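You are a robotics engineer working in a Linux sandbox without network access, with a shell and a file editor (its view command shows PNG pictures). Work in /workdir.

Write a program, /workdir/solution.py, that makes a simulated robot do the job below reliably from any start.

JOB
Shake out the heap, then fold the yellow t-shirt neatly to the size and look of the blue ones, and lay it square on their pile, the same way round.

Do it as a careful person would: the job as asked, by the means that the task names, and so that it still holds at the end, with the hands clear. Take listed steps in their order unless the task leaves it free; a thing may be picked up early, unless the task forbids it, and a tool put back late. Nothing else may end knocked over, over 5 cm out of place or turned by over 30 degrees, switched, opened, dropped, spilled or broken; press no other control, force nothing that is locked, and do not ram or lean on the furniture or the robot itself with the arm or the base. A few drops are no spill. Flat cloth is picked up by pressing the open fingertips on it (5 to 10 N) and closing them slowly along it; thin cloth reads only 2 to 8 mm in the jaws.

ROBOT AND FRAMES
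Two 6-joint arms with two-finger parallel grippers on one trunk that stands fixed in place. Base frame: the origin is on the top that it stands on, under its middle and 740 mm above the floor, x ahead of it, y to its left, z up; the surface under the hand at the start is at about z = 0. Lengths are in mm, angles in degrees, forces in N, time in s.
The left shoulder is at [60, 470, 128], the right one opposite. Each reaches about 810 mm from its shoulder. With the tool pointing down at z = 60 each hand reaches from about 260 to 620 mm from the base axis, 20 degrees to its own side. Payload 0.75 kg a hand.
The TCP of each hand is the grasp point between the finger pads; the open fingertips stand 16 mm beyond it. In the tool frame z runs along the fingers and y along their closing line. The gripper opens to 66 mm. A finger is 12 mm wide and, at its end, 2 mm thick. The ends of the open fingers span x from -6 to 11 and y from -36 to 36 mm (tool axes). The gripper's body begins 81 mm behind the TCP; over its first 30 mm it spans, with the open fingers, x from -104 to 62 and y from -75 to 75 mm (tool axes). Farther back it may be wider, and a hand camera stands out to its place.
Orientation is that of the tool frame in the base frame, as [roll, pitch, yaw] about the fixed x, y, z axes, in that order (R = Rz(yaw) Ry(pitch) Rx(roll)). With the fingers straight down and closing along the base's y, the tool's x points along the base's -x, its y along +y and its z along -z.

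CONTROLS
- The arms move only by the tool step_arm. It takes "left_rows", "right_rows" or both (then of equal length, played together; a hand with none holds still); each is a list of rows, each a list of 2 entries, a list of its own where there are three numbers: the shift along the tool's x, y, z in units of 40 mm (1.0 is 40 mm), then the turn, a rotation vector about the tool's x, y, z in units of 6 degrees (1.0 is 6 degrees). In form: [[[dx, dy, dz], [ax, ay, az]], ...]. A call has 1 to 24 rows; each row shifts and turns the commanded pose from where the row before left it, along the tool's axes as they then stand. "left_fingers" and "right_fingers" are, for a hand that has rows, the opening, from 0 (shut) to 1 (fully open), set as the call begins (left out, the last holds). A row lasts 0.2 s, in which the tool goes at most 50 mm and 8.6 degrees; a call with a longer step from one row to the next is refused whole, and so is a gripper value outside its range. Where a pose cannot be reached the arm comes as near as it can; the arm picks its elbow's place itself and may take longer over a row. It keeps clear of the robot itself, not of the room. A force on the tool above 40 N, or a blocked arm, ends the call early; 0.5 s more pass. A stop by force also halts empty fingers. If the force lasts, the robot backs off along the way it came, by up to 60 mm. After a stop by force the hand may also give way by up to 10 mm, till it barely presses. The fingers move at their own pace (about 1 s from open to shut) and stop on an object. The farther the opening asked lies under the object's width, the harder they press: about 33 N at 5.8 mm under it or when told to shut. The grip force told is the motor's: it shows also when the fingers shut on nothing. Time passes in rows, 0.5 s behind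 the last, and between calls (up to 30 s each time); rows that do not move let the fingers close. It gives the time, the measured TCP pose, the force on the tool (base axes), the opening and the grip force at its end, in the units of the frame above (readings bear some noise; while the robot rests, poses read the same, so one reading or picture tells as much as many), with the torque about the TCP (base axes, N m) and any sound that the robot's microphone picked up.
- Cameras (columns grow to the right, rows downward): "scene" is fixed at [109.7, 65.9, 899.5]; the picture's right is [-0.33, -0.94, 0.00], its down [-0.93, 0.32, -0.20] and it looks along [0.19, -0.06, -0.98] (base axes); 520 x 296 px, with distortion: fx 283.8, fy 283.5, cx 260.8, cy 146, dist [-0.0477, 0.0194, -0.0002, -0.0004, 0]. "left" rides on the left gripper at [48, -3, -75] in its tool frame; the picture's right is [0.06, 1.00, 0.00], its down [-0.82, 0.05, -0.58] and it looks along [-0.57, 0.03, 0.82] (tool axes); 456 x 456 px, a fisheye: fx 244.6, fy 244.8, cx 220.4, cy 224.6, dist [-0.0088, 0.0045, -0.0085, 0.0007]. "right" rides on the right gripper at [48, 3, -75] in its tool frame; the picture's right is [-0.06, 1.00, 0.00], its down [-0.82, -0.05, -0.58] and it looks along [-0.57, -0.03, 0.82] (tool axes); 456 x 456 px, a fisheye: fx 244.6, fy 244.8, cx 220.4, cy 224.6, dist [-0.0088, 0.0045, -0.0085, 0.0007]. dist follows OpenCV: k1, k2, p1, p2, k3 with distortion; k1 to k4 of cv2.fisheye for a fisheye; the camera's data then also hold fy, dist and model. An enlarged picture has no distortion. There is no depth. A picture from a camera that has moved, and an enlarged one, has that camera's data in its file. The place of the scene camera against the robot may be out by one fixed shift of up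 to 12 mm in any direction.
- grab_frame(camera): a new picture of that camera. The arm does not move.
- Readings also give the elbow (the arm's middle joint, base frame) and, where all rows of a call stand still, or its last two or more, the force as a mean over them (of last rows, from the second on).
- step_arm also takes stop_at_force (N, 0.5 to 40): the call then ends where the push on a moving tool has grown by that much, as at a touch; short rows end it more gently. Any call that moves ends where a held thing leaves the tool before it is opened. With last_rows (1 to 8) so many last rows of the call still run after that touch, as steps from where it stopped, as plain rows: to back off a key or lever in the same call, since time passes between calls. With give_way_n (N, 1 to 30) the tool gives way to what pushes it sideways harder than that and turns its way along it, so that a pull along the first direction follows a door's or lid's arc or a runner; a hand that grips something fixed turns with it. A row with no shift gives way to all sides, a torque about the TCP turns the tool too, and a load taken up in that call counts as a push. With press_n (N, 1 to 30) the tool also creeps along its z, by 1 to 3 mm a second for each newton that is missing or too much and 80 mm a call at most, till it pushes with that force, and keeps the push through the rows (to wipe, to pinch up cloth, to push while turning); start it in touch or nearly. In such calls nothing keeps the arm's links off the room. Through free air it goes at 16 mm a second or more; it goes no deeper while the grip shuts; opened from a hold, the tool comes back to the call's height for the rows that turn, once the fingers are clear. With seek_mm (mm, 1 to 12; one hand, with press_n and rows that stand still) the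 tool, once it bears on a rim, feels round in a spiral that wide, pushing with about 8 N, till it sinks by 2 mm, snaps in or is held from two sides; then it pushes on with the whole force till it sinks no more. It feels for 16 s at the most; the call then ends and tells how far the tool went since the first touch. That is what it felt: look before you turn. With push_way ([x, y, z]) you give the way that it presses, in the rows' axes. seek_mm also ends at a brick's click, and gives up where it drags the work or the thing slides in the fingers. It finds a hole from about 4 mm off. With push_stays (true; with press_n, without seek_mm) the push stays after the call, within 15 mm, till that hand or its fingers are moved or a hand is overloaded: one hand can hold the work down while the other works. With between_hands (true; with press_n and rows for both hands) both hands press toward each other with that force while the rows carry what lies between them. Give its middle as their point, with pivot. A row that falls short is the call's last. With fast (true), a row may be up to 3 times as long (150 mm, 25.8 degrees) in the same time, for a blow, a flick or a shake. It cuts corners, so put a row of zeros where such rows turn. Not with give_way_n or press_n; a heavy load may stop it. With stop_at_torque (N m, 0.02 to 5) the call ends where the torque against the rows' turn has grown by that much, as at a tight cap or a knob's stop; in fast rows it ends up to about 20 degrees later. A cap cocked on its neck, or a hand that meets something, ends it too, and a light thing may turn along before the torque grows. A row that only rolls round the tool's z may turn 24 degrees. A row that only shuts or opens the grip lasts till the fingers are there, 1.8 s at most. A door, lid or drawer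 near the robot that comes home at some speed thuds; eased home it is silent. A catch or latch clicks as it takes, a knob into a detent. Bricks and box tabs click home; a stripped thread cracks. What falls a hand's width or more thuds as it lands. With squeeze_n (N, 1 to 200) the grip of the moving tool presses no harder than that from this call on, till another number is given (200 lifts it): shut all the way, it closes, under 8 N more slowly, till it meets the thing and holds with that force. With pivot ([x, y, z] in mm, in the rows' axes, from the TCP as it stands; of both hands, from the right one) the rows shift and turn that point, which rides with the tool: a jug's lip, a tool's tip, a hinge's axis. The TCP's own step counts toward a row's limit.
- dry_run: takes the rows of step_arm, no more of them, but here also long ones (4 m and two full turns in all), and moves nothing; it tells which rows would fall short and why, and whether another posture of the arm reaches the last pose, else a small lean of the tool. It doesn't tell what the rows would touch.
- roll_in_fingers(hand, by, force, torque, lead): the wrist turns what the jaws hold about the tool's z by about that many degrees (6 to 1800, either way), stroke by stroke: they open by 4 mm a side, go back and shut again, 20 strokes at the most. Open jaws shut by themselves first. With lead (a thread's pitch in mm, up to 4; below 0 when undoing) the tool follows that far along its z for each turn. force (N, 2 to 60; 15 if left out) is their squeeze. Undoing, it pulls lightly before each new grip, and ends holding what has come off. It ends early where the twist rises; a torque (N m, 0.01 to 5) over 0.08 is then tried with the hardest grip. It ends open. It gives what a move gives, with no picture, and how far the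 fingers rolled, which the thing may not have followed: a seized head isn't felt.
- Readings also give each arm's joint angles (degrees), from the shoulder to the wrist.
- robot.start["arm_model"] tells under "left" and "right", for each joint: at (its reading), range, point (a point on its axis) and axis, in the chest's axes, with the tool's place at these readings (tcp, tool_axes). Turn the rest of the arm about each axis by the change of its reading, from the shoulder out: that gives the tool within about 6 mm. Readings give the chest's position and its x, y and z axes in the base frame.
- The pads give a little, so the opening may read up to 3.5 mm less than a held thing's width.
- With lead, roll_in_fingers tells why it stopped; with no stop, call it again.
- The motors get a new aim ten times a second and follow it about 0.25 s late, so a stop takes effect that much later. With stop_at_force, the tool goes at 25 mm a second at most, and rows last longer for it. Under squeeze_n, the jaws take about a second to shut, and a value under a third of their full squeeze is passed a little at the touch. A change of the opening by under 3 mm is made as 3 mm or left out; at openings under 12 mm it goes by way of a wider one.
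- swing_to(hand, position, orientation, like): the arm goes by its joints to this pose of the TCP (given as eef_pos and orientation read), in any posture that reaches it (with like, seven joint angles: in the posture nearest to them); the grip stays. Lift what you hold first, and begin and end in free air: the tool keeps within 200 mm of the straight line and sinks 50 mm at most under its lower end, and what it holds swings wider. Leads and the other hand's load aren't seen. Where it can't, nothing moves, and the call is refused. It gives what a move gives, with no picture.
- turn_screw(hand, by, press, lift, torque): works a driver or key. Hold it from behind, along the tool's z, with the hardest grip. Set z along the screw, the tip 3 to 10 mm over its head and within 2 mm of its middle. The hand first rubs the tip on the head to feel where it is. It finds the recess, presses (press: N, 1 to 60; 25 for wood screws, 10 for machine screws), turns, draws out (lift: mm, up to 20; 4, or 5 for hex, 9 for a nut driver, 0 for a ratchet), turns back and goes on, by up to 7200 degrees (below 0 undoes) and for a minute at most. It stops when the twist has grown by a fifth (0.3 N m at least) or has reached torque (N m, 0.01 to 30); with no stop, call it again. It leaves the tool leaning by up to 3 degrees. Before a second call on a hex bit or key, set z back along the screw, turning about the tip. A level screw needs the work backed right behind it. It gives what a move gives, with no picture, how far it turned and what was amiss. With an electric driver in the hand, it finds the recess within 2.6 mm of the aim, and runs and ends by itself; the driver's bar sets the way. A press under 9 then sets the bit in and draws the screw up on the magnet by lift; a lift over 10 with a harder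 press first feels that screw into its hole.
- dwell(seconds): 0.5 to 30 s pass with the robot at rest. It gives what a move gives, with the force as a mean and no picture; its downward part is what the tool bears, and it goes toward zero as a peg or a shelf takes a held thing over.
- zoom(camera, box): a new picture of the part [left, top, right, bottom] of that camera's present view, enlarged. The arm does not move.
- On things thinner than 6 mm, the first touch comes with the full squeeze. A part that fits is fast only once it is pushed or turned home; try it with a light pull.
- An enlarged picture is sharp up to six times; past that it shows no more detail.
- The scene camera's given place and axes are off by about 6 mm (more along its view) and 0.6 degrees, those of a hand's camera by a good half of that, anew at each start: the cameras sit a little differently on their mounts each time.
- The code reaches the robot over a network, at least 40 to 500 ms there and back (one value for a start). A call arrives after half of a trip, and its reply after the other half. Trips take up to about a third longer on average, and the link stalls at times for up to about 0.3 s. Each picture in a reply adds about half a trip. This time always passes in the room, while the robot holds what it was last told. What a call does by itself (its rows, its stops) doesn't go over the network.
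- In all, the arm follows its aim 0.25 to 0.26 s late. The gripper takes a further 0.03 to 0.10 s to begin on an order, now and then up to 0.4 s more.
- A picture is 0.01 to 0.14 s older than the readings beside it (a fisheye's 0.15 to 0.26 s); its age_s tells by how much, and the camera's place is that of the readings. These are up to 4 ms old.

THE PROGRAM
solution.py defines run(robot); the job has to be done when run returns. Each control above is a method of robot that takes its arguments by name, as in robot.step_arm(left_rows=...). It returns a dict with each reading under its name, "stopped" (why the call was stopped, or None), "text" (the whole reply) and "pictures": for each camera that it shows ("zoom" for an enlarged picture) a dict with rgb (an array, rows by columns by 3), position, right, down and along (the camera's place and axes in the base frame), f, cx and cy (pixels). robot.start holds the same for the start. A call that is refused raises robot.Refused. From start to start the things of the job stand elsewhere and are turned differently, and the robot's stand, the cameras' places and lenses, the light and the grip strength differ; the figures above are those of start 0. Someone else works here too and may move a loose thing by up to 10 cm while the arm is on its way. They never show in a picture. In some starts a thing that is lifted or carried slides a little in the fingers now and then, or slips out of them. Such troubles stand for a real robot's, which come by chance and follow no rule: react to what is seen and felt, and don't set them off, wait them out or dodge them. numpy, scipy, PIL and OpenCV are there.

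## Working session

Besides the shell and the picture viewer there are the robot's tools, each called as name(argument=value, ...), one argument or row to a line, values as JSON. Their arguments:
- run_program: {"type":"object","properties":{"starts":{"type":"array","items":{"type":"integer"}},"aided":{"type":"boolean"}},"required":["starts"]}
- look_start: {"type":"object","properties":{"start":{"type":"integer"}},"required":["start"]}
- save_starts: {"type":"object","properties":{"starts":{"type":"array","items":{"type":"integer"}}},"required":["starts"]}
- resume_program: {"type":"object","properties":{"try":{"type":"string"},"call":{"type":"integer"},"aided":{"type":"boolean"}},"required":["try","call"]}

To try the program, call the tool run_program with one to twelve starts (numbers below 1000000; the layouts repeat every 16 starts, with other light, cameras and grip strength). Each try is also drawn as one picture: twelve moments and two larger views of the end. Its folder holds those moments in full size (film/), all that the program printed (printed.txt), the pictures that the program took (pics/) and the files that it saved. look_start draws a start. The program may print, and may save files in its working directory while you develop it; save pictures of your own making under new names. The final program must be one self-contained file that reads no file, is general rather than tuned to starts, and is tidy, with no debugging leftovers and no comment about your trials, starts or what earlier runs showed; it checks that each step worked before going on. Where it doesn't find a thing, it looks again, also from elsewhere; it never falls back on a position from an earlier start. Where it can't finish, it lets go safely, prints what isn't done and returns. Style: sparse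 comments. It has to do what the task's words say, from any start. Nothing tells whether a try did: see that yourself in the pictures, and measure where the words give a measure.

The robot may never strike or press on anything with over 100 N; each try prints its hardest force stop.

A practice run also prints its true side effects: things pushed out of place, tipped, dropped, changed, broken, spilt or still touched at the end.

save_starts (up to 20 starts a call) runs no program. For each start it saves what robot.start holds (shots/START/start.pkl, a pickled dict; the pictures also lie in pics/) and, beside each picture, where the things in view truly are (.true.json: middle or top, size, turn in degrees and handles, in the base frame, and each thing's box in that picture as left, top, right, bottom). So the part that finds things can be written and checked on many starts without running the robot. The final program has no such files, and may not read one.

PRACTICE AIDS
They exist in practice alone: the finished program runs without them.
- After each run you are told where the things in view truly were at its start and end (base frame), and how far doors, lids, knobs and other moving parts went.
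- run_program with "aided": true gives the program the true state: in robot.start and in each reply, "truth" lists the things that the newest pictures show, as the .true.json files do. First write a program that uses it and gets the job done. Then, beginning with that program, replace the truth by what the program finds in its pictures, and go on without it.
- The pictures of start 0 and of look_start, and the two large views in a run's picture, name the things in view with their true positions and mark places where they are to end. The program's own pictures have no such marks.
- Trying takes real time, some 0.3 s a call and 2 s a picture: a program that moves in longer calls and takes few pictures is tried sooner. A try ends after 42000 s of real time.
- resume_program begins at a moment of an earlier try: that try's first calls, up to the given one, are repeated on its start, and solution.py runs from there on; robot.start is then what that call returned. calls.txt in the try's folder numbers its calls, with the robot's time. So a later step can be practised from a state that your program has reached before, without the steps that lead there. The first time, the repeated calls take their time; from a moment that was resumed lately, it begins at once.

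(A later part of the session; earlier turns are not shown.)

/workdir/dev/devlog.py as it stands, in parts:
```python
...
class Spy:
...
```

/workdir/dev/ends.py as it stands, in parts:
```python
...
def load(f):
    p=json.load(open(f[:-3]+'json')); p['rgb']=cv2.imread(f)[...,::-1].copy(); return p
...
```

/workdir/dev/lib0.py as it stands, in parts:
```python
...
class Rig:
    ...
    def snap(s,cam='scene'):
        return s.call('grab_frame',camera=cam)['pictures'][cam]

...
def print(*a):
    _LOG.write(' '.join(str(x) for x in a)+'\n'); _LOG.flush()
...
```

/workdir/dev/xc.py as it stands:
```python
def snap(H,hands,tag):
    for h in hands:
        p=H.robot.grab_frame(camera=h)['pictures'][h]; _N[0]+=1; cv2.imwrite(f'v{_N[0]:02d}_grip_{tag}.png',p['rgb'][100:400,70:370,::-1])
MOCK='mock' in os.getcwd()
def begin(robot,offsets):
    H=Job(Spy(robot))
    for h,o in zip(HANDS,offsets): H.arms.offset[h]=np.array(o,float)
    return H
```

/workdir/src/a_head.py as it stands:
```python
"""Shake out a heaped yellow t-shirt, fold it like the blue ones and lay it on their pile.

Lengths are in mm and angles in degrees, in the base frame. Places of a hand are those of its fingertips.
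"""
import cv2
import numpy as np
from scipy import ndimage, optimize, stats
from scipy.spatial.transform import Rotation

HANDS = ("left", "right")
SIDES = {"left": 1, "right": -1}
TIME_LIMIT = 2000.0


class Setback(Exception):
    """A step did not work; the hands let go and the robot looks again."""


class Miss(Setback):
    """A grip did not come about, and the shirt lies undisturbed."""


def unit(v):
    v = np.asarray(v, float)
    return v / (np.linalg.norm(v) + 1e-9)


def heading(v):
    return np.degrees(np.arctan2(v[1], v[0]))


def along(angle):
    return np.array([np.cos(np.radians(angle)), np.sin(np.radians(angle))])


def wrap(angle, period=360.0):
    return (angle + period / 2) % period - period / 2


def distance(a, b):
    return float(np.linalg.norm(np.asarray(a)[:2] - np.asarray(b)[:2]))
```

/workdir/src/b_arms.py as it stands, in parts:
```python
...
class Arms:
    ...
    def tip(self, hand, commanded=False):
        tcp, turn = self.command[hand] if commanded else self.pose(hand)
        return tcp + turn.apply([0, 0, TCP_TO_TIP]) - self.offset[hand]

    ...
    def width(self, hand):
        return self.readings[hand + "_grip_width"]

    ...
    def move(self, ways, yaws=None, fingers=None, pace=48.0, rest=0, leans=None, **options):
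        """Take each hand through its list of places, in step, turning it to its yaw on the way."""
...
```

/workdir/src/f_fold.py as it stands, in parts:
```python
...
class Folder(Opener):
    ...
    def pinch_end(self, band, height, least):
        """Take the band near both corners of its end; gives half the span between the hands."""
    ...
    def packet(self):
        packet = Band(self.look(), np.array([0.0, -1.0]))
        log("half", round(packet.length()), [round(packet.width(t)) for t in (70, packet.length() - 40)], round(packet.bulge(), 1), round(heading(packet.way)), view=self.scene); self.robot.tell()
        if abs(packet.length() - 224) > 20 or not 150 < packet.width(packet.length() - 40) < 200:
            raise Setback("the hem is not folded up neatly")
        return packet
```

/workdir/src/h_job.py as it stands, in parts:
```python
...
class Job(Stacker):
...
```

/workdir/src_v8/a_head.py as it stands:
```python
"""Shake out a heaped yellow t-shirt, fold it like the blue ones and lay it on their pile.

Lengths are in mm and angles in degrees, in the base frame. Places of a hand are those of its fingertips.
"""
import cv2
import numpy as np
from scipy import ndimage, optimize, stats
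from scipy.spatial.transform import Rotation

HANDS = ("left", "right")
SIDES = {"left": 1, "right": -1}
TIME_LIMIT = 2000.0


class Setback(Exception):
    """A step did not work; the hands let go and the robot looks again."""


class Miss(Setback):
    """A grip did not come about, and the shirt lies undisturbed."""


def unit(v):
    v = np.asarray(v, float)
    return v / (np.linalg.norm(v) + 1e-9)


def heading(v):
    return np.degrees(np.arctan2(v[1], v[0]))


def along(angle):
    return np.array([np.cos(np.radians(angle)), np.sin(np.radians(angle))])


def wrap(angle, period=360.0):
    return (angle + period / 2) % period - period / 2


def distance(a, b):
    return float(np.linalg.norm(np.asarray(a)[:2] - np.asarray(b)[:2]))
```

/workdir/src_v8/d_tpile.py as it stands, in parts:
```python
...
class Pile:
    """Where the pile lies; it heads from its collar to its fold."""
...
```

View /workdir/tmp/m45.png

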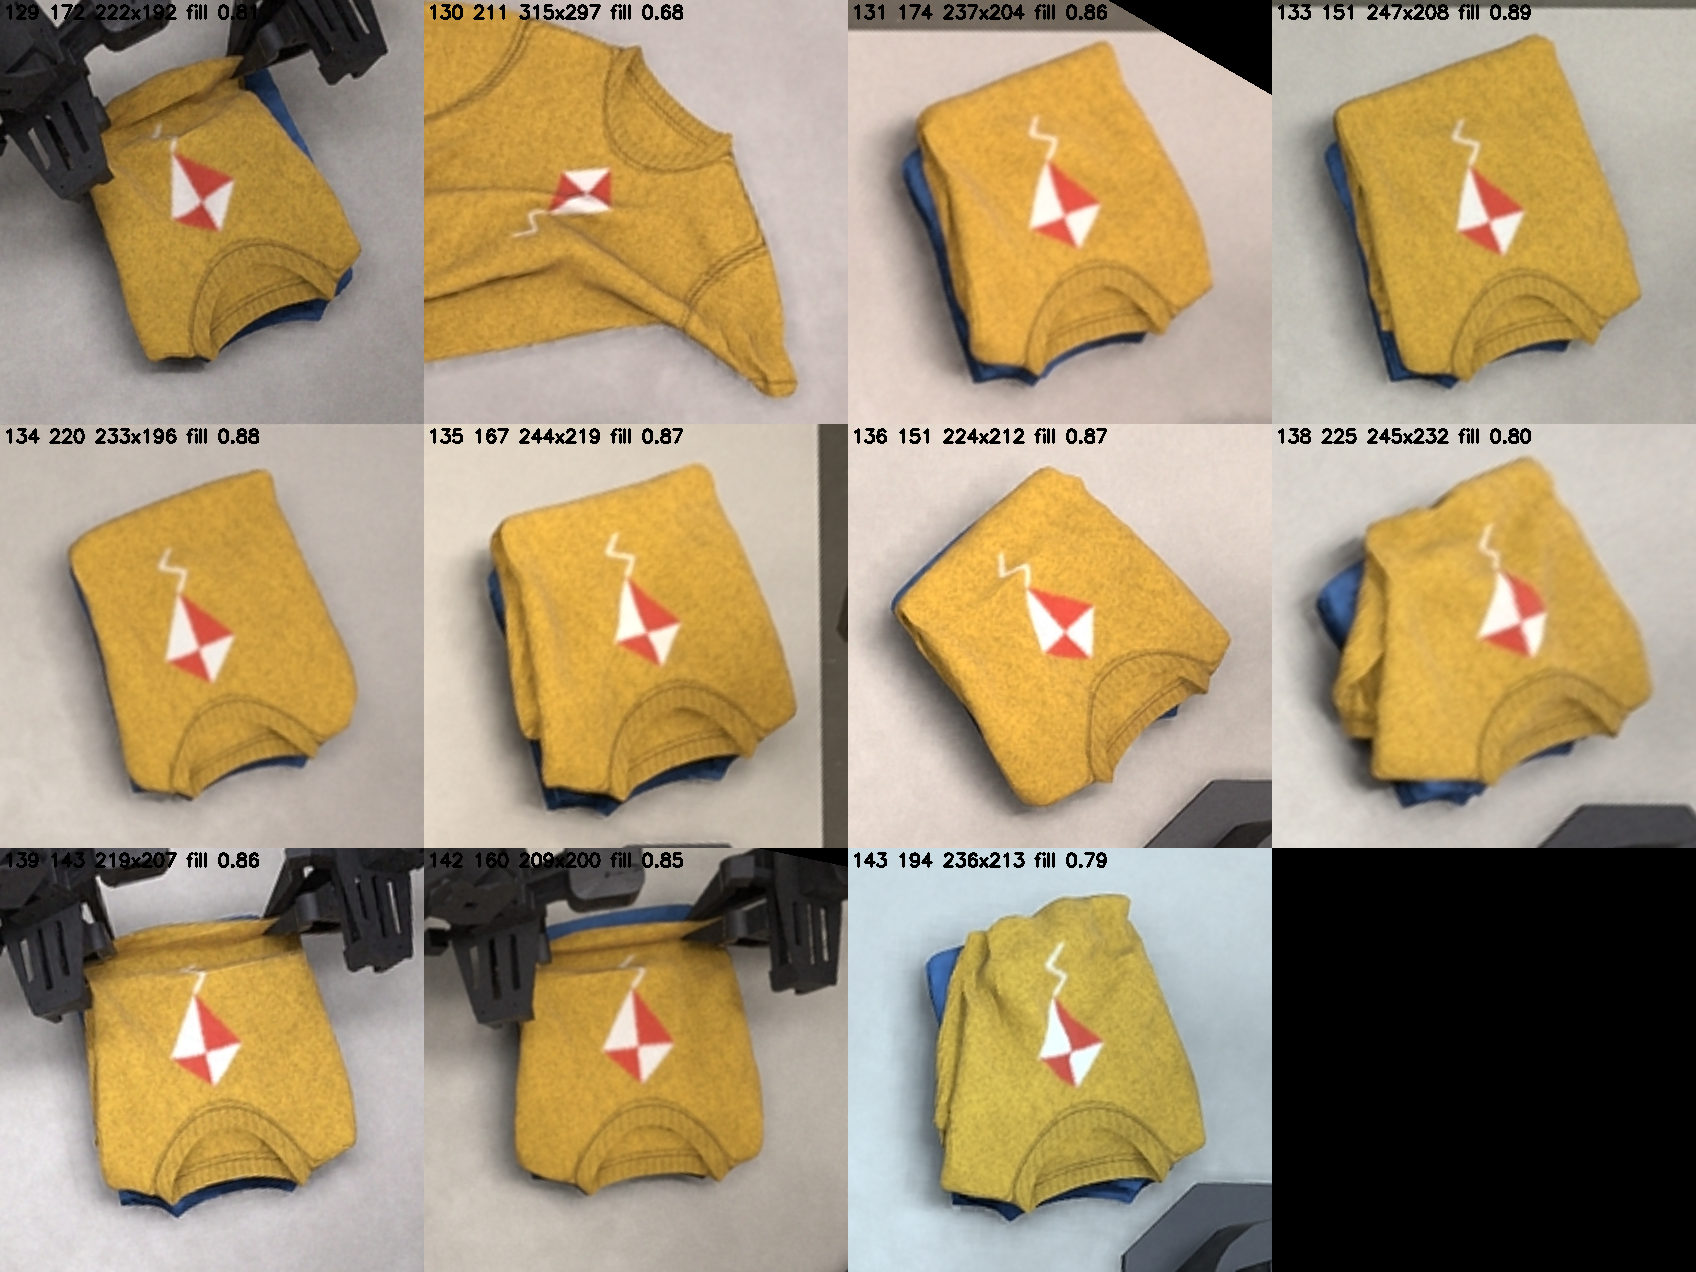

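```bash
cd /workdir && grep FOLD_LINE src_v8/e_open.py | head -1; for s in 129 131 133 134 135 136 138 139 142 143; do echo == $s; awk '/> strip/{p=1} p' runs/045_start$s/log.txt | grep -E "sight|SETBACK|> half|> strip" | cut -c1-130; done
```

```text
FOLD_LINE = np.array([(93, 45), (73, 423)], float)
== 129
<v25> strip 436 [173, 164, 167] 6.7
<v26> sight left [ 234. -111.] [-9.99847695 -0.17452406] 0.99 [-9.2 13.7  2.5]
<v27> sight right [ 337. -105.] [-3.88984623 -2.20660289] 0.995 [-6.6 15.8  3.6]
<v33> half 223 [175, 174] 1.3 -70
<v37> half 223 [175, 174] 1.5 -70
<v38> sight left [241.  19.] [1.92898266 2.06858065] 0.992 [ 0.8 13.9  2.5]
<v39> sight right [350.  53.] [-3.99756331 -0.13959799] 0.998 [-2.7 18.   3.6]
== 131
<v21> strip 434 [168, 163, 166] 1.7
<v22> sight left [231. -73.] [ 6. -6.] 0.841 [-12.5 -13.5   3. ]
<v23> sight right [334. -64.] [-2.41366694 -5.84587135] 0.994 [ -6.  -28.1   0.7]
<v29> half 224 [175, 173] 1.6 -78
<v33> half 224 [175, 172] 1.7 -78
<v34> sight left [238.  -3.] [ 7.92897194 -4.13901003] 0.991 [-12.5 -13.5   3. ]
<v35> sight right [348.  21.] [ 7.70148651 -4.54830799] 0.997 [ -3.6 -22.3   0.7]
== 133
<v17> strip 441 [186, 180, 176] 1.5
<v18> sight left [ 216. -107.] [-2.13837964 -3.92776431] 0.993 [-2.2  8.   2.3]
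<v19> sight right [327. -97.] [-6.  0.] 0.994 [-1.7 15.9  3.1]
<v25> half 226 [195, 192] 2.1 -80
<v29> half 226 [195, 192] 1.7 -80
<v30> sight left [223.   7.] [2.10193098 1.89258716] 0.993 [-0.1 12.   2.3]
<v31> sight right [353.  29.] [11.96326753  2.20912427] 0.998 [ 4.3 15.9  3.1]
== 134
<v29> strip 429 [179, 171, 160] 2.6
<v30> sight left [227. -95.] [ 3.72015228 16.06737275] 0.995 [-14.9   9.1   0.8]
<v31> sight right [325. -90.] [ 6.03399098 -1.89498095] 0.981 [-19.6  -6.3   3.1]
<v37> half 216 [182, 176] 1.3 -84
<v41> half 216 [182, 176] 1.9 -84
<v42> sight left [215.  13.] [1.9951281  0.13951295] 0.989 [-18.6  -7.    0.8]
<v43> sight right [330.  26.] [-2.  0.] 0.996 [-25.7  -4.4   3.1]
== 135
<v21> strip 443 [181, 178, 177] 3.5
<v22> sight left [213. -99.] [ -2.20912427 -11.96326753] 0.996 [12.2 -5.8  2.8]
<v23> sight right [325. -91.] [0. 0.] 0.985 [-2.3  7.9  1.9]
<v29> half 223 [184, 186] 0.8 -74
<v33> half 223 [185, 186] 1.4 -74
<v34> sight left [223.   7.] [2. 0.] 0.996 [14.4  6.2  2.8]
<v35> sight right [345.  41.] [-2.10193098  1.89258716] 0.998 [-2.3  7.9  1.9]
== 136
<v17> strip 431 [191, 174, 162] 2.8
<v18> sight left [ 211. -111.] [  3.76162873 -18.59704679] 0.92 [9.8 4.2 3.4]
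<v19> sight right [ 309. -106.] [ 0.13959799 -3.99756331] 0.986 [-0.4 12.   5.5]
<v25> half 214 [194, 179] 7.3 -81
SETBACK right hand out of reach, approached as far as the arm can
<v29> half 215 [194, 179] 7.1 -81
<v30> sight left [223.  23.] [6.5518679  3.01214657] 0.986 [ 6.1 22.8  3.4]
<v31> sight right [339.  49.] [-2.06858065  1.92898266] 0.997 [-0.6 16.   5.5]
== 138
<v25> strip 444 [176, 158, 163] 6.1
<v26> sight left [237. -95.] [ 5.84587135 -2.41366694] 0.969 [-15.2   1.5   3.4]
<v27> sight right [336. -88.] [ 1.89258716 -2.10193098] 0.981 [-2.  -0.3  2.4]
<v33> half 223 [182, 172] 1.3 -79
<v37> half 225 [182, 173] 1.5 -79
<v38> sight left [236. -14.] [4.40879504 5.70635841] 0.991 [-21.    4.    3.4]
<v39> sight right [345.  12.] [-0.10471444 -5.99908617] 0.999 [-3.9  1.8  2.4]
SETBACK the left hand has not got all the cloth
<v40> half 224 [180, 170] 2.2 -79
<v43> half 223 [180, 170] 2.1 -79
<v44> sight left [232.   2.] [ 1.9951281  -0.13951295] 0.994 [-25.5  -1.8   3.4]
<v45> sight right [340.  23.] [0. 0.] 0.997 [-3.8  7.8  2.4]
SETBACK the left hand has not got all the cloth
<v46> half 224 [181, 169] 1.8 -80
<v49> half 224 [181, 170] 2.1 -80
<v50> sight left [229.  15.] [0. 0.] 0.995 [-27.4  -1.6   3.4]
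<v51> sight right [337.  38.] [6.03399098 1.89498095] 0.997 [-3.8  7.8  2.4]
== 139
<v17> strip 435 [179, 175, 169] 1.7
<v18> sight left [225. -93.] [1.2246468e-16 2.0000000e+00] 0.881 [-7.6 -6.1  1.3]
<v19> sight right [329. -82.] [ 1.92988576 -4.03429559] 0.984 [-10.1  -9.9   2.2]
<v25> half 217 [180, 182] 0.7 -75
<v29> half 217 [179, 182] 0.7 -75
<v30> sight left [227.  -4.] [-3.92958115  4.06920041] 0.963 [-7.6 -8.1  1.3]
<v31> sight right [345.  25.] [2.4492936e-16 4.0000000e+00] 0.995 [-12.1  -5.9   2.2]
== 142
<v21> strip 435 [184, 169, 167] 3.8
<v22> sight left [215. -87.] [2.06950502 3.96448597] 0.988 [-3.6 -4.2  2.6]
<v23> sight right [317. -79.] [4.09919005 1.78791524] 0.989 [-0.6 -7.8  1.1]
<v29> half 217 [186, 175] 3.8 -81
<v33> half 215 [186, 175] 1.1 -81
<v34> sight left [229.   1.] [0.03490481 1.99969539] 0.995 [-5.6 -8.1  2.6]
<v35> sight right [342.  23.] [4.0673623  1.85918367] 0.998 [-4.7 -9.6  1.1]
== 143
<v17> strip 436 [172, 158, 170] 5.6
<v18> sight left [ 241. -106.] [  3.64856834 -10.13350626] 0.987 [-27.2   3.9   3.6]
<v19> sight right [ 347. -101.] [-2.  0.] 0.989 [-22.6  17.1   2.1]
<v25> half 214 [177, 176] 1.0 -79
<v29> half 213 [177, 176] 1.0 -79
<v30> sight left [232.  23.] [ 0.83707768 11.9707686 ] 0.993 [-30.8  14.    3.6]
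<v31> sight right [345.  47.] [-1.99725907 -0.10467191] 0.997 [-20.6  17.1   2.1]
SETBACK the left hand has not got all the cloth
<v32> half 214 [177, 172] 1.5 -80
<v35> half 214 [177, 172] 0.9 -80
<v36> sight left [230.  34.] [ 1.99878165 -0.06979899] 0.993 [-31.6   2.    3.6]
<v37> sight right [340.  55.] [-1.99878165 -0.06979899] 0.996 [-18.6  17.2   2.1]
SETBACK the left hand has not got all the cloth
<v38> half 214 [177, 171] 1.4 -80
<v41> half 214 [177, 171] 1.4 -80
<v42> sight left [228.  45.] [ 1.99969539 -0.03490481] 0.992 [-33.6   2.1   3.6]
<v43> sight right [337.  67.] [-1.2246468e-16 -2.0000000e+00] 0.998 [-16.6  17.3   2.1]
```

```bash
cd /workdir && cat dev/vs.py; cat dev/build.sh; ls dev; sed -n 1,200p dev/x21*.py 2>/dev/null | head -40
```

```text
import sys,glob,cv2,numpy as np,os,re
# usage: vs.py run [starts|all] [regex] [height]
run=sys.argv[1]
if run=='last': run=sorted(glob.glob('/workdir/runs/*'))[-1].split('/')[-1][:3]
ds=sorted(glob.glob('/workdir/runs/%03d_*'%int(run)),key=lambda d:int(d.split('start')[-1]))
if len(sys.argv)>2 and sys.argv[2]!='all': ds=[d for d in ds if d.split('start')[-1] in sys.argv[2].split(',')]
pat=sys.argv[3] if len(sys.argv)>3 else '.'; h=int(sys.argv[4]) if len(sys.argv)>4 else 260
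sl=sys.argv[5] if len(sys.argv)>5 else ':'
W=1990; rows=[]; row=[]; w=0
for d in ds:
    fs=[f for f in sorted(glob.glob(d+'/v[0-9]*.png')) if re.search(pat,os.path.basename(f))]; fs=eval('fs[%s]'%sl)
    for f in fs:
        im=cv2.imread(f)
        if im.shape[:2]==(340,440): im=im[15:315,25:395]
        im=cv2.resize(im,(int(im.shape[1]*h/im.shape[0]),h),interpolation=cv2.INTER_AREA)
        cv2.putText(im,d.split('start')[-1]+' '+os.path.basename(f)[1:-4],(3,13),0,0.45,(0,0,255),1,cv2.LINE_AA)
        if w+im.shape[1]>W: rows.append(row); row=[]; w=0
        row.append(im); w+=im.shape[1]
    if len(sys.argv)>6 and row: rows.append(row); row=[]; w=0
if row: rows.append(row)
rows=[np.hstack(r) for r in rows]; W=max(r.shape[1] for r in rows)
im=np.vstack([np.pad(r,((0,2),(0,W-r.shape[1]),(0,0))) for r in rows]); cv2.imwrite('/workdir/tmp/m.png',im); print(im.shape)
#!/bin/bash
cd /workdir; cat src/a_head.py dev/devlog.py src/[b-y]_*.py dev/xc.py dev/$1.py > solution.py
build.sh
cam.py
collect.py
devlog.py
e1.py
e2.py
e3.py
e4.py
e5.py
e6.py
e7.py
ends.py
final.py
flaw.py
grips.py
held.py
hem.py
lap.py
lib0.py
mock.py
off.py
plan.py
reg.py
rv.py
share.py
sheet.py
show.py
span.py
story.py
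sv.py
t1.py
vs.py
why.py
x1.py
x10.py
x11.py
x12.py
x13.py
x14.py
x15.py
x16.py
x17.py
x18.py
x19.py
x2.py
x20.py
x21.py
x3.py
x4.py
x5.py
x6.py
x7.py
x8.py
x9.py
xc.py
zall.py
zat.py
zoomv.py
TIME_LIMIT=400.0; ROUND_TIME=300.0
def run(robot):
    undone=Job(Spy(robot)).do(); log("END",undone); print("END",undone)
```

```bash
cd /workdir && cat dev/devlog.py dev/xc.py; awk '/v38> sight/{p=1} p' runs/045_start138/log.txt | head -24 | cut -c1-260; echo; awk '/v42> sight/{p=1} p' runs/045_start134/log.txt | head -10 | cut -c1-260
```

```text
import os,time,pickle
_LOG=open('log.txt','a'); _N=[0]; _REC=[]
START=int(os.getcwd().split('start')[-1])
def log(*a,view=None,marks=()):
    if view is not None:
        _N[0]+=1; im=view.rgb[...,::-1].copy(); im[~view.seen]//=3; k=2 if im.shape[0]<200 else 1
        im=cv2.resize(im,None,fx=k,fy=k)
        for m in marks:
            q=((np.atleast_2d(m)[:,:2]-view.origin)/CELL*k)[:,::-1].round().astype(int)
            if len(q)==1: cv2.circle(im,tuple(q[0].tolist()),3,(255,0,0),-1)
            else: cv2.polylines(im,[q],True,(255,0,0),1)
        cv2.imwrite(f'v{_N[0]:02d}_{a[0]}.png',im[::-1,::-1]); a=(f'<v{_N[0]:02d}>',)+a
    _LOG.write(' '.join(str(x) for x in a)+'\n'); _LOG.flush()
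class Spy:
    def __init__(s,robot):
        s.robot=robot; s.start=robot.start; s.Refused=robot.Refused; s.n=0; s.truth=robot.start.get('truth'); s.t0=time.time(); s.last=dict(robot.start)
    def __getattr__(s,name):
        f=getattr(s.robot,name)
        def call(**k):
            t=time.time(); r=f(**k); s.n+=1
            if r.get('truth'): s.truth=r['truth']
            if name=='step_arm':
                s.last=r; hs=[h for h in HANDS if h+'_rows' in k]
                o=f"  [{s.n} t={r['time_s']} +{time.time()-t:.0f}] {len(k[hs[0]+'_rows'])}r {'P' if 'press_n' in k else ''}{'F' if k.get('fast') else ''}"
                for h in hs: o+=f" {h[0].upper()}{np.round(r[h+'_eef_pos']).astype(int)} F{np.round(r[h+'_force']).astype(int)} w{r[h+'_grip_width']} g{r.get(h+'_grip_force')}"
                log(o, r['stopped'] or '')
            elif r.get('pictures'):
                _REC.append(dict(n=s.n,name=name,k=k,pic=next(iter(r['pictures'].values())),truth=r.get('truth'),v=_N[0],read={a:b for a,b in s.last.items() if 'eef' in a or 'orient' in a}))
                pickle.dump(_REC,open('rec.pkl','wb'))
            return r
        return call
    def blues(s): return [(np.round(t['centre']).tolist(),t['yaw']-90) for t in s.truth or [] if 'blue' in t['name']]
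    def yellow(s):
        return next((t for t in s.truth or [] if 'yellow' in t['name']),None)
    def tell(s):
        t=s.yellow()
        if t: log('    truth',{k:np.array(t[k]).astype(int if k!='lies_open' else float).tolist() for k in ('own_corners','neck','lies_open','top_z','corners') if k in t})
def snap(H,hands,tag):
    for h in hands:
        p=H.robot.grab_frame(camera=h)['pictures'][h]; _N[0]+=1; cv2.imwrite(f'v{_N[0]:02d}_grip_{tag}.png',p['rgb'][100:400,70:370,::-1])
MOCK='mock' in os.getcwd()
def begin(robot,offsets):
    H=Job(Spy(robot))
    for h,o in zip(HANDS,offsets): H.arms.offset[h]=np.array(o,float)
    return H
<v38> sight left [236. -14.] [4.40879504 5.70635841] 0.991 [-21.    4.    3.4]
<v39> sight right [345.  12.] [-0.10471444 -5.99908617] 0.999 [-3.9  1.8  2.4]
  [131 t=244.3 +11] 4r  L[204 -19  32] F[0 0 2] w46.1 g0.1 R[352  16  28] F[2 0 2] w46.1 g0.1 
  [132 t=245.7 +29] 4r P L[204 -17  21] F[ 0 -2  3] w46.1 g0.1 R[349  18  18] F[8 6 8] w45.9 g0.1 
  [133 t=247.0 +26] 3r P L[204 -17  20] F[ 0 -7 10] w45.2 g0.1 R[349  18  18] F[8 7 9] w46.1 g0.0 
  [134 t=248.7 +40] 5r P L[201   5  18] F[  1 -10   5] w3.9 g30.8 R[343  39  18] F[ -8 -11   3] w7.5 g31.0 
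SETBACK the left hand has not got all the cloth
  [135 t=250.1 +36] 2r  L[200  11  20] F[-3  1  7] w38.4 g0.1 R[343  40  17] F[3 3 6] w39.1 g0.0 
  [136 t=253.9 +32] 15r  L[239 501 180] F[-4 -2 -4] w40.0 g0.1 R[ 264 -488  226] F[4 1 2] w39.4 g0.1 
<v40> half 224 [180, 170] 2.2 -79
    truth {'own_corners': [[275, 211, 8], [209, 188, 22], [323, 151, 7], [227, 109, 20]], 'neck': [249, 214, 2], 'lies_open': 0.25, 'top_z': 40, 'corners': [[354, 29, 9], [326, 220, 10], [164, 191, 11], [200, -4, 15]]}
<v41> pile [ 268. -184.] -5 0.948 1.0 [([267.0, -182.0, 31.0], -5.0), ([257.0, -178.0, 10.0], -8.0)]
<v42> bare [ 268. -185.] -5 0.951
<v43> half 223 [180, 170] 2.1 -79
    truth {'own_corners': [[275, 211, 8], [209, 188, 22], [323, 151, 7], [227, 109, 20]], 'neck': [249, 214, 2], 'lies_open': 0.25, 'top_z': 40, 'corners': [[354, 29, 9], [326, 220, 10], [164, 191, 11], [200, -4, 15]]}
end {'left': (array([232.,   2.]), 11, array([24., 17.])), 'right': (array([340.,  23.]), 11, array([-29.,   7.]))} 101
  [141 t=258.7 +3] 15r  L[224   3  58] F[0 4 1] w45.9 g0.0 R[355  29  60] F[0 1 2] w46.4 g0.1 
<v44> sight left [232.   2.] [ 1.9951281  -0.13951295] 0.994 [-25.5  -1.8   3.4]
<v45> sight right [340.  23.] [0. 0.] 0.997 [-3.8  7.8  2.4]
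  [144 t=260.8 +6] 4r  L[199  -7  35] F[1 0 2] w45.9 g0.0 R[346  25  26] F[ -8 -10   0] w46.4 g0.0 
  [145 t=262.2 +26] 4r P L[199  -5  24] F[ 0 -2  2] w45.9 g0.1 R[344  30  20] F[1 0 3] w46.4 g0.0 
  [146 t=263.6 +23] 3r P L[200  -4  20] F[-2 -7 11] w45.2 g0.0 R[344  30  19] F[ 7  3 12] w46.6 g0.7 
  [147 t=265.2 +35] 5r P L[197  18  16] F[  1 -10   5] w3.6 g31.1 R[339  52  17] F[-4 -7  5] w7.1 g30.9 
SETBACK the left hand has not got all the cloth

<v42> sight left [215.  13.] [1.9951281  0.13951295] 0.989 [-18.6  -7.    0.8]
<v43> sight right [330.  26.] [-2.  0.] 0.996 [-25.7  -4.4   3.1]
  [167 t=325.6 +10] 4r  L[189   2  26] F[0 2 2] w46.7 g0.6 R[320  20  31] F[1 1 2] w46.1 g0.0 
  [168 t=326.9 +14] 4r P L[189   1  26] F[-1 -5 11] w45.8 g0.1 R[318  21  23] F[5 2 9] w46.1 g0.5 
  [169 t=328.6 +26] 5r P L[188  22  25] F[ 2 -9  7] w6.4 g29.2 R[315  43  26] F[ -7 -12   5] w7.0 g28.8 
  [170 t=330.8 +39] 8r  L[179  86 262] F[ 1  1 -4] w6.1 g29.3 R[306  92 255] F[ 7 13  4] w6.4 g29.3 
  [171 t=335.0 +78] 18r  L[ 162 -162  271] F[ 0 -4  2] w5.8 g29.3 R[ 198 -294  277] F[2 6 3] w6.1 g29.3 
    truth {'own_corners': [[204, -274, 86], [191, -197, 82], [184, -284, 123], [183, -201, 152]], 'neck': [156, -238, 64], 'lies_open': 0.09, 'top_z': 290, 'corners': [[228, -291, 141], [217, -155, 103], [148, -149, 232], [178, -316, 110]]}
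  [173 t=338.2 +52] 12r  L[ 353 -108   70] F[ 1 -5  5] w5.8 g29.4 R[ 388 -232   72] F[-7 -2  5] w6.4 g28.8 
<v44> held 0.956 [-8.  8. -7.]
```

```bash
cd /workdir && cat > tmp/s1.py <<'E'
import pickle,glob,cv2,numpy as np
ims=[]
for s,vs in ((138,(37,43)),(143,(29,35)),(134,(41,)),(131,(33,)),(129,(37,)),(135,(33,))):
    R=pickle.load(open(f'runs/045_start{s}/rec.pkl','rb'))
    for r in R:
        if r['v'] in vs and r['k'].get('camera')=='left':
            im=r['pic']['rgb'][...,::-1].copy(); cv2.putText(im,f"{s} {r['v']}",(5,20),0,0.7,(0,0,255),2); ims.append(im)
while len(ims)%4: ims.append(ims[0]*0)
cv2.imwrite('tmp/m.png',np.vstack([np.hstack(ims[i:i+4]) for i in range(0,len(ims),4)]))
E
python3 tmp/s1.py
```

```text
(no output)
```

View /workdir/tmp/m.png

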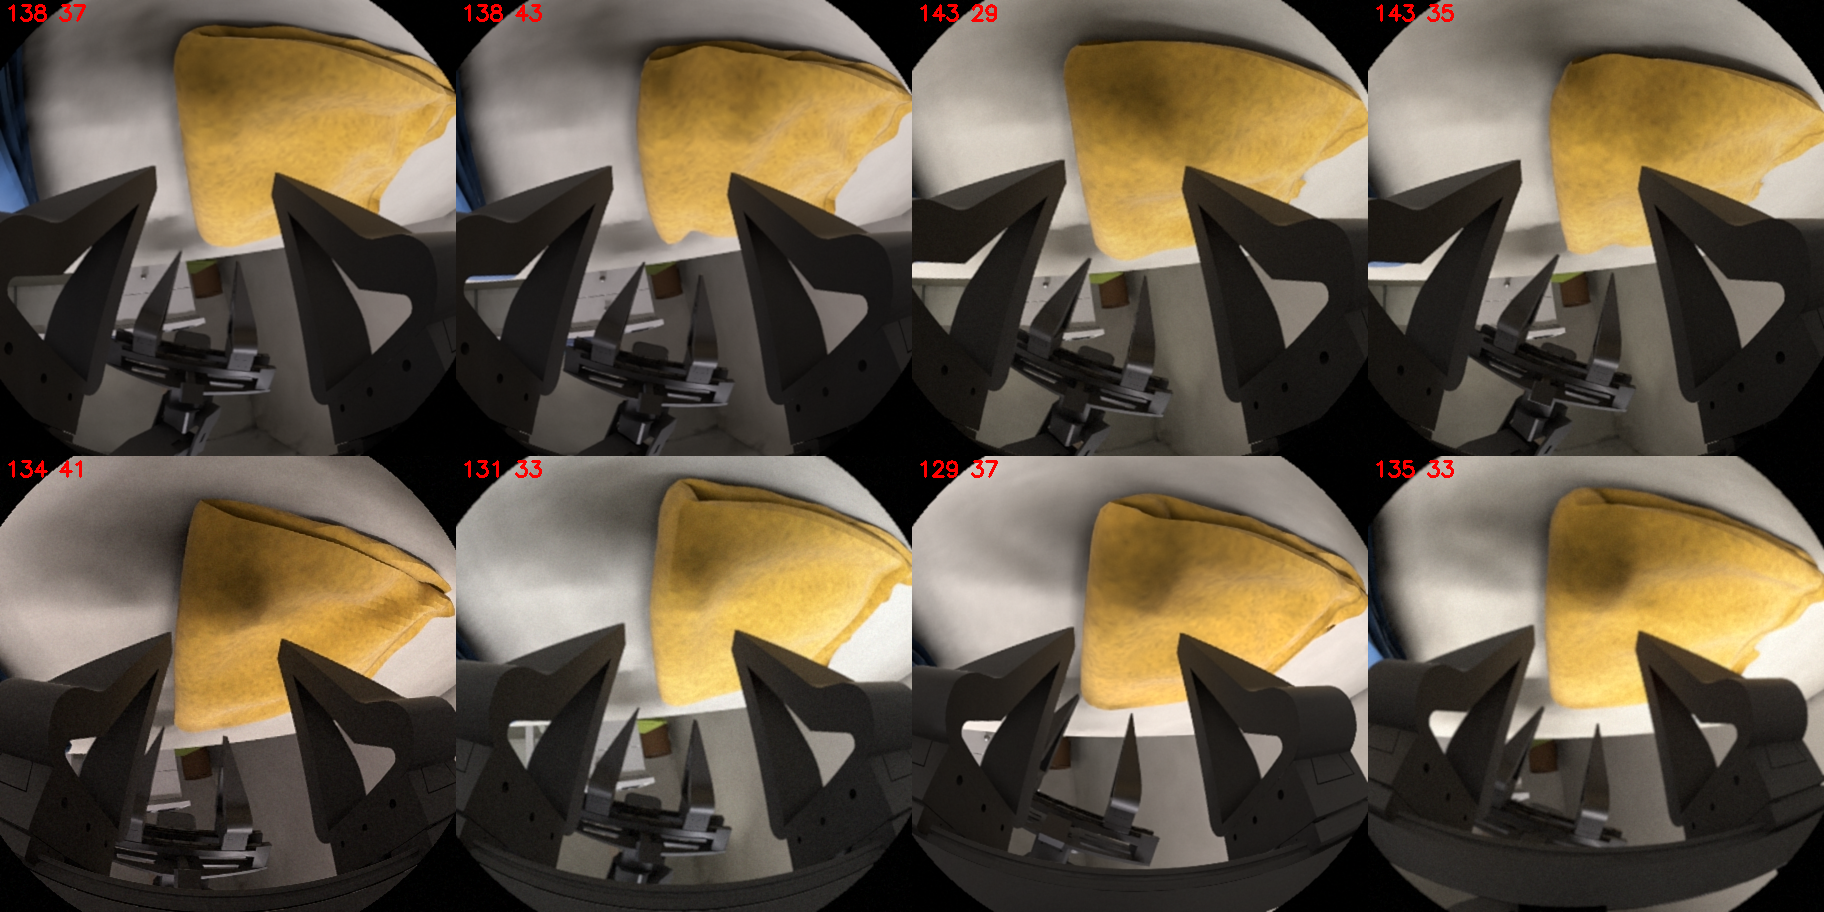

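```bash
cd /workdir && python3 dev/vs.py 45 129,131,134,135,138,143 grip_end 320; grep -h "> laid" runs/045_*/log.txt | cut -c1-70; for s in 129 131 133 134 135 136 138 139 142 143; do echo -n "$s "; awk '/> bare/{p=1} p' runs/045_start$s/log.txt | grep -E "5r P" | cut -c22-140; done
```

```text
(644, 1920, 3)
<v43> laid [0.41 0.42 0.71 0.77 0.24 0.21 0.57] [([302.0, -175.0, 31.0
<v40> laid [0.51 0.68 0.75 0.36 0.24 0.42 0.25] [([299.0, -219.0, 31.0
<v36> laid [0.59 0.7  0.49 0.33 0.29 0.11 0.46] [([304.0, -184.0, 31.0
<v48> laid [0.24 0.07 0.53 0.23 0.45 0.32 0.46] [([301.0, -190.0, 31.0
<v40> laid [0.78 0.76 0.6  0.62 0.28 0.11 0.17] [([259.0, -175.0, 31.0
<v35> laid [0.67 0.64 0.63 0.02 0.11 0.84 0.25] [([246.0, -174.0, 31.0
<v57> laid [1.84 2.03 1.02 2.42 0.48 0.63 0.76] [([267.0, -182.0, 31.0
<v36> laid [0.51 0.63 0.76 0.64 0.17 0.32 0.14] [([302.0, -190.0, 31.0
<v40> laid [0.54 0.36 0.66 0.59 0.36 0.   0.26] [([311.0, -195.0, 31.0
<v48> laid [0.45 0.65 0.95 0.18 0.41 0.63 0.14] [([235.0, -167.0, 31.0
129 r P L[234  46  26] F[ 3 -8  6] w7.0 g17.1 R[355  86  31] F[ -7 -12   5] w6.1 g24.4 
131 r P L[211   6  21] F[  2 -10   6] w6.7 g33.1 R[339  22  18] F[ -8 -12   5] w8.2 g10.4 
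133 r P L[212  33  24] F[ 2 -8  6] w6.5 g33.4 R[349  62  22] F[ -6 -10   6] w6.5 g33.0 
134 r P L[188  22  25] F[ 2 -9  7] w6.4 g29.2 R[315  43  26] F[ -7 -12   5] w7.0 g28.8 
135 r P L[228  29  27] F[ 3 -9  8] w8.1 g15.5 R[348  67  24] F[ -8 -10   5] w7.3 g27.7 
136 r P L[219  62  20] F[ 1 -8  5] w6.9 g23.3 R[350  80  29] F[ 0 -1  6] w8.1 g14.5 
138 r P L[201   5  18] F[  1 -10   5] w3.9 g30.8 R[343  39  18] F[ -8 -11   3] w7.5 g31.0 
r P L[197  18  16] F[  1 -10   5] w3.6 g31.1 R[339  52  17] F[-4 -7  5] w7.1 g30.9 
r P L[195  34  16] F[ 1 -8  4] w3.1 g30.7 R[330  63  18] F[ -7 -10   5] w7.5 g30.6 
139 r P L[216  -4  27] F[  3 -11   7] w6.4 g32.8 R[337  33  22] F[ -7 -12   5] w6.0 g33.3 
142 r P L[216   7  27] F[  2 -10   7] w6.8 g28.7 R[336  29  21] F[ -8 -12   5] w6.8 g28.3 
143 r P L[192  42  22] F[ 1 -9  6] w3.1 g21.3 R[333  83  22] F[-6 -9  5] w7.5 g21.5 
5r P L[188  54  22] F[ 2 -9  4] w3.1 g20.8 R[329  91  21] F[ -6 -12   4] w7.5 g21.1 
r P L[186  66  22] F[ 1 -9  6] w3.1 g21.6 R[325 103  22] F[ -7 -11   4] w7.3 g21.4 
```

View /workdir/tmp/m.png

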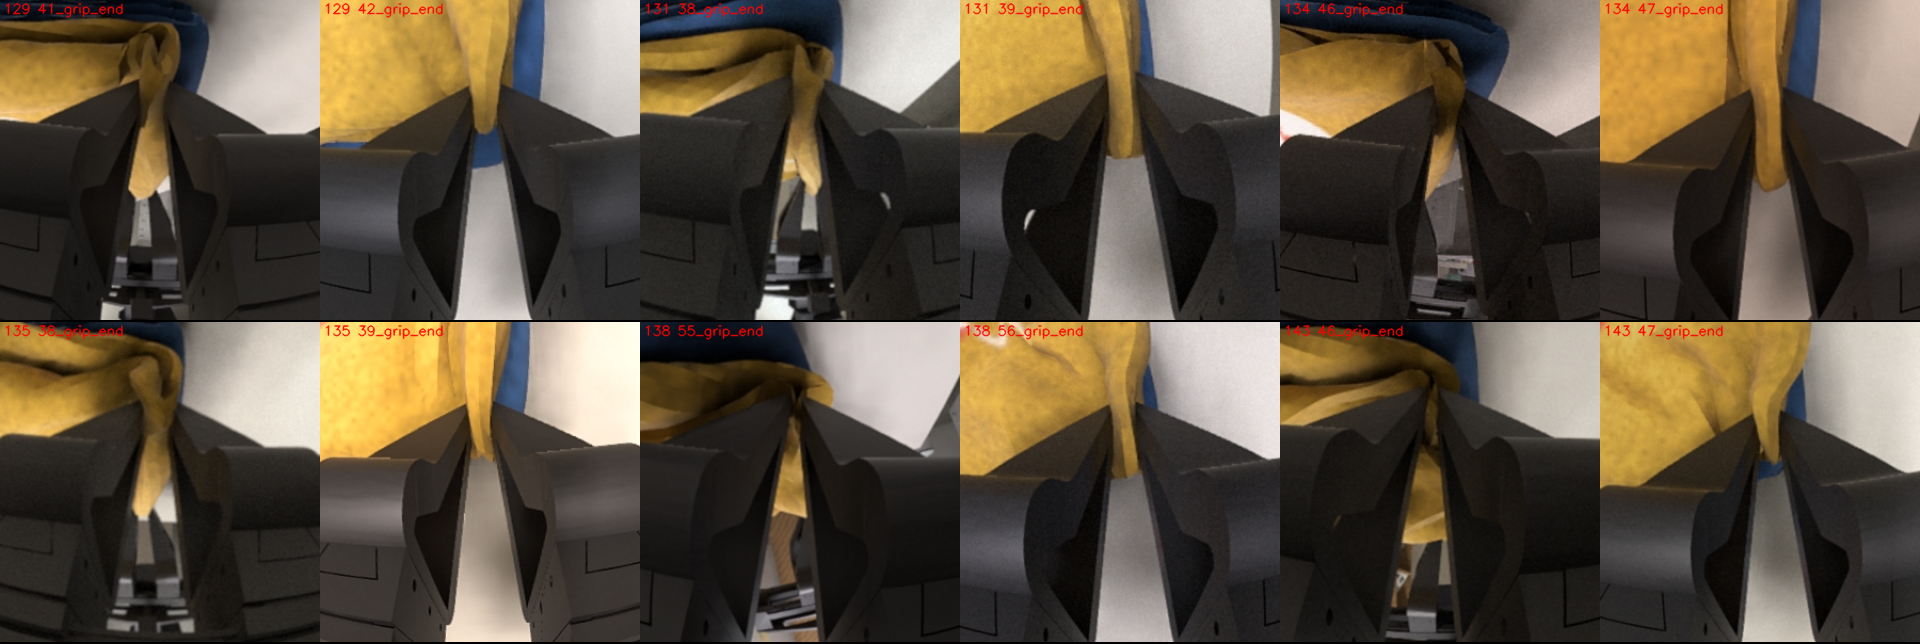

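```bash
cd /workdir && awk '/v2[7-9]> /{p=1} p' runs/045_start143/log.txt | head -14 | cut -c1-250; cat dev/x20.py
```

```text
<v27> pile [ 248. -179.] 2 0.965 1.0 [([235.0, -167.0, 31.0], 2.0), ([224.0, -170.0, 10.0], 0.0)]
<v28> bare [ 248. -180.] 2 0.963
<v29> half 213 [177, 176] 1.0 -79
    truth {'own_corners': [[264, 246, 5], [215, 221, 11], [316, 179, 6], [201, 129, 20]], 'neck': [241, 232, 2], 'lies_open': 0.25, 'top_z': 41, 'corners': [[341, 51, 18], [317, 242, 3], [154, 211, 21], [186, 19, 17]]}
end {'left': (array([232.,  23.]), 11, array([24., 17.])), 'right': (array([345.,  47.]), 11, array([-29.,   7.]))} 101
  [101 t=181.9 +2] 15r  L[218  40  61] F[ 0 -1  3] w46.0 g0.0 R[343  65  55] F[-6 -8  0] w46.0 g0.0 
<v30> sight left [232.  23.] [ 0.83707768 11.9707686 ] 0.993 [-30.8  14.    3.6]
<v31> sight right [345.  47.] [-1.99725907 -0.10467191] 0.997 [-20.6  17.1   2.1]
  [104 t=183.8 +29] 4r  L[194  22  30] F[0 5 1] w46.0 g0.0 R[338  56  25] F[ -7 -11   1] w46.0 g0.3 
  [105 t=185.3 +34] 4r P L[194  21  25] F[-2 -4 11] w45.0 g0.1 R[337  60  23] F[ 5  3 10] w46.3 g0.8 
  [106 t=186.9 +43] 5r P L[192  42  22] F[ 1 -9  6] w3.1 g21.3 R[333  83  22] F[-6 -9  5] w7.5 g21.5 
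SETBACK the left hand has not got all the cloth
  [107 t=188.7 +52] 2r  L[190  48  24] F[-1  1 10] w37.2 g0.2 R[332  84  26] F[-6 -8  4] w39.5 g0.2 
  [108 t=192.4 +42] 15r  L[230 503 181] F[-2  0 -3] w39.3 g0.0 R[ 252 -479  225] F[3 0 2] w39.5 g0.1 
TIME_LIMIT=1050.0
class Forced(Job):
    done=0
    def inspect(self,pile):
        flaw=Job.inspect(self,pile); self.done+=1
        return flaw or ("forced" if self.done==1 else None)
def run(robot):
    undone=Forced(Spy(robot)).do(); log("END",undone); print("END",undone)
```

```bash
cd /workdir && sed -n 97,104p runs/045_start143/calls.txt | cut -c1-100; cat > dev/x22.py <<'E'
class T(Job):
    def touch_down(self,hands):
        Job.touch_down(self,hands); snap(self,hands,'down')
    def close(self,sweeps,opening,push):
        Job.close(self,sweeps,opening,push); snap(self,sweeps,'shut')
def run(robot):
    H=T(Spy(robot))
    for h,o in zip(HANDS,((-30.8,14,3.6),(-20.6,17.1,2.1))): H.arms.offset[h]=np.array(o,float)
    H.pile=Pile(248,-179,2); H.arms.yaw={"left":-30.,"right":30.}
    try: H.pinch_end(H.packet(),8,4.0)
    except Setback as e: print(e)
    H.arms.move({h:[H.arms.tip(h,True)+(0,0,50)] for h in HANDS}); snap(H,HANDS,'up')
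    print([H.arms.width(h) for h in HANDS])
E
bash dev/build.sh x22
```

```text
97 177.6 s step_arm
98 177.7 s zoom
99 177.9 s zoom
100 178.1 s zoom
101 181.9 s step_arm
102 182.0 s grab_frame
103 182.3 s grab_frame
104 183.8 s step_arm
```

resume_program(
  try="045_start143",
  call=99,
  aided=true,
)

```text
start 143: the program ran to its end; ended at 189 s after 15 calls; force stops 0; side effects: done tee was pushed out of place; small tee is still touched; picture: runs/046_start143/film.png
truly, at the start (base frame, mm): yellow t-shirt middle [228.0, 20.0, 35.0], its own corners (two of the hem, then the upper outer ends) [[272.0, 13.0, 1.0], [222.0, -7.0, 2.0], [112.0, 10.0, 1.0], [268.0, 78.0, 1.0]], the middle of its top edge [198.0, 21.0, 56.0], 18% lying open; folded blue t-shirt middle [254.0, -301.0, 31.0], turned 86.0 degrees; folded blue t-shirt middle [244.0, -301.0, 10.0], turned 84.0 degrees
truly, at the end (base frame, mm): yellow t-shirt middle [252.0, 139.0, 18.0], its own corners (two of the hem, then the upper outer ends) [[268.0, 254.0, 4.0], [214.0, 229.0, 10.0], [315.0, 186.0, 5.0], [200.0, 138.0, 21.0]], the middle of its top edge [242.0, 241.0, 2.0], 23% lying open; folded blue t-shirt middle [235.0, -167.0, 31.0], turned 92.0 degrees; folded blue t-shirt middle [224.0, -170.0, 10.0], turned 90.0 degrees
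the left hand has not got all the cloth
[3.1, 7.3]
```

```bash
cd /workdir; cat runs/046_start143/log.txt | cut -c1-200; python3 dev/vs.py 46 all "grip|sight" 480
```

```text
<v01> half 214 [177, 177] 1.1 -79
    truth {'own_corners': [[264, 246, 5], [215, 221, 11], [316, 179, 6], [201, 129, 20]], 'neck': [241, 232, 2], 'lies_open': 0.25, 'top_z': 41, 'corners': [[341, 51, 18], [317, 242, 3], [154, 211, 21
end {'left': (array([231.,  24.]), 11, array([24., 17.])), 'right': (array([345.,  48.]), 11, array([-29.,   7.]))} 101
  [3 t=182.0 +3] 15r  L[222  40  60] F[-1 -1  3] w46.0 g0.1 R[351  60  56] F[-8 -9  1] w46.0 g0.0 
<v02> sight left [231.  24.] [ 2.41757561 11.92289093] 0.983 [-30.8  14.    3.6]
<v03> sight right [345.  48.] [-1.99725907 -0.10467191] 0.997 [-20.6  17.1   2.1]
  [6 t=184.2 +9] 5r  L[191  23  28] F[1 2 3] w46.0 g0.0 R[338  60  30] F[2 1 4] w46.0 g0.1 
  [7 t=185.6 +11] 4r P L[191  21  25] F[-2 -3 12] w45.0 g0.2 R[336  61  22] F[ 6  3 10] w46.3 g1.0 
  [10 t=187.6 +18] 5r P L[188  44  22] F[ 1 -8  5] w3.1 g20.8 R[332  83  22] F[ -7 -11   4] w7.8 g21.2 
  [13 t=188.9 +13] 2r  L[187  50  60] F[ 0  0 -4] w3.1 g21.2 R[328  84  52] F[ 9 14 -1] w7.3 g21.0 
(964, 1920, 3)
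```

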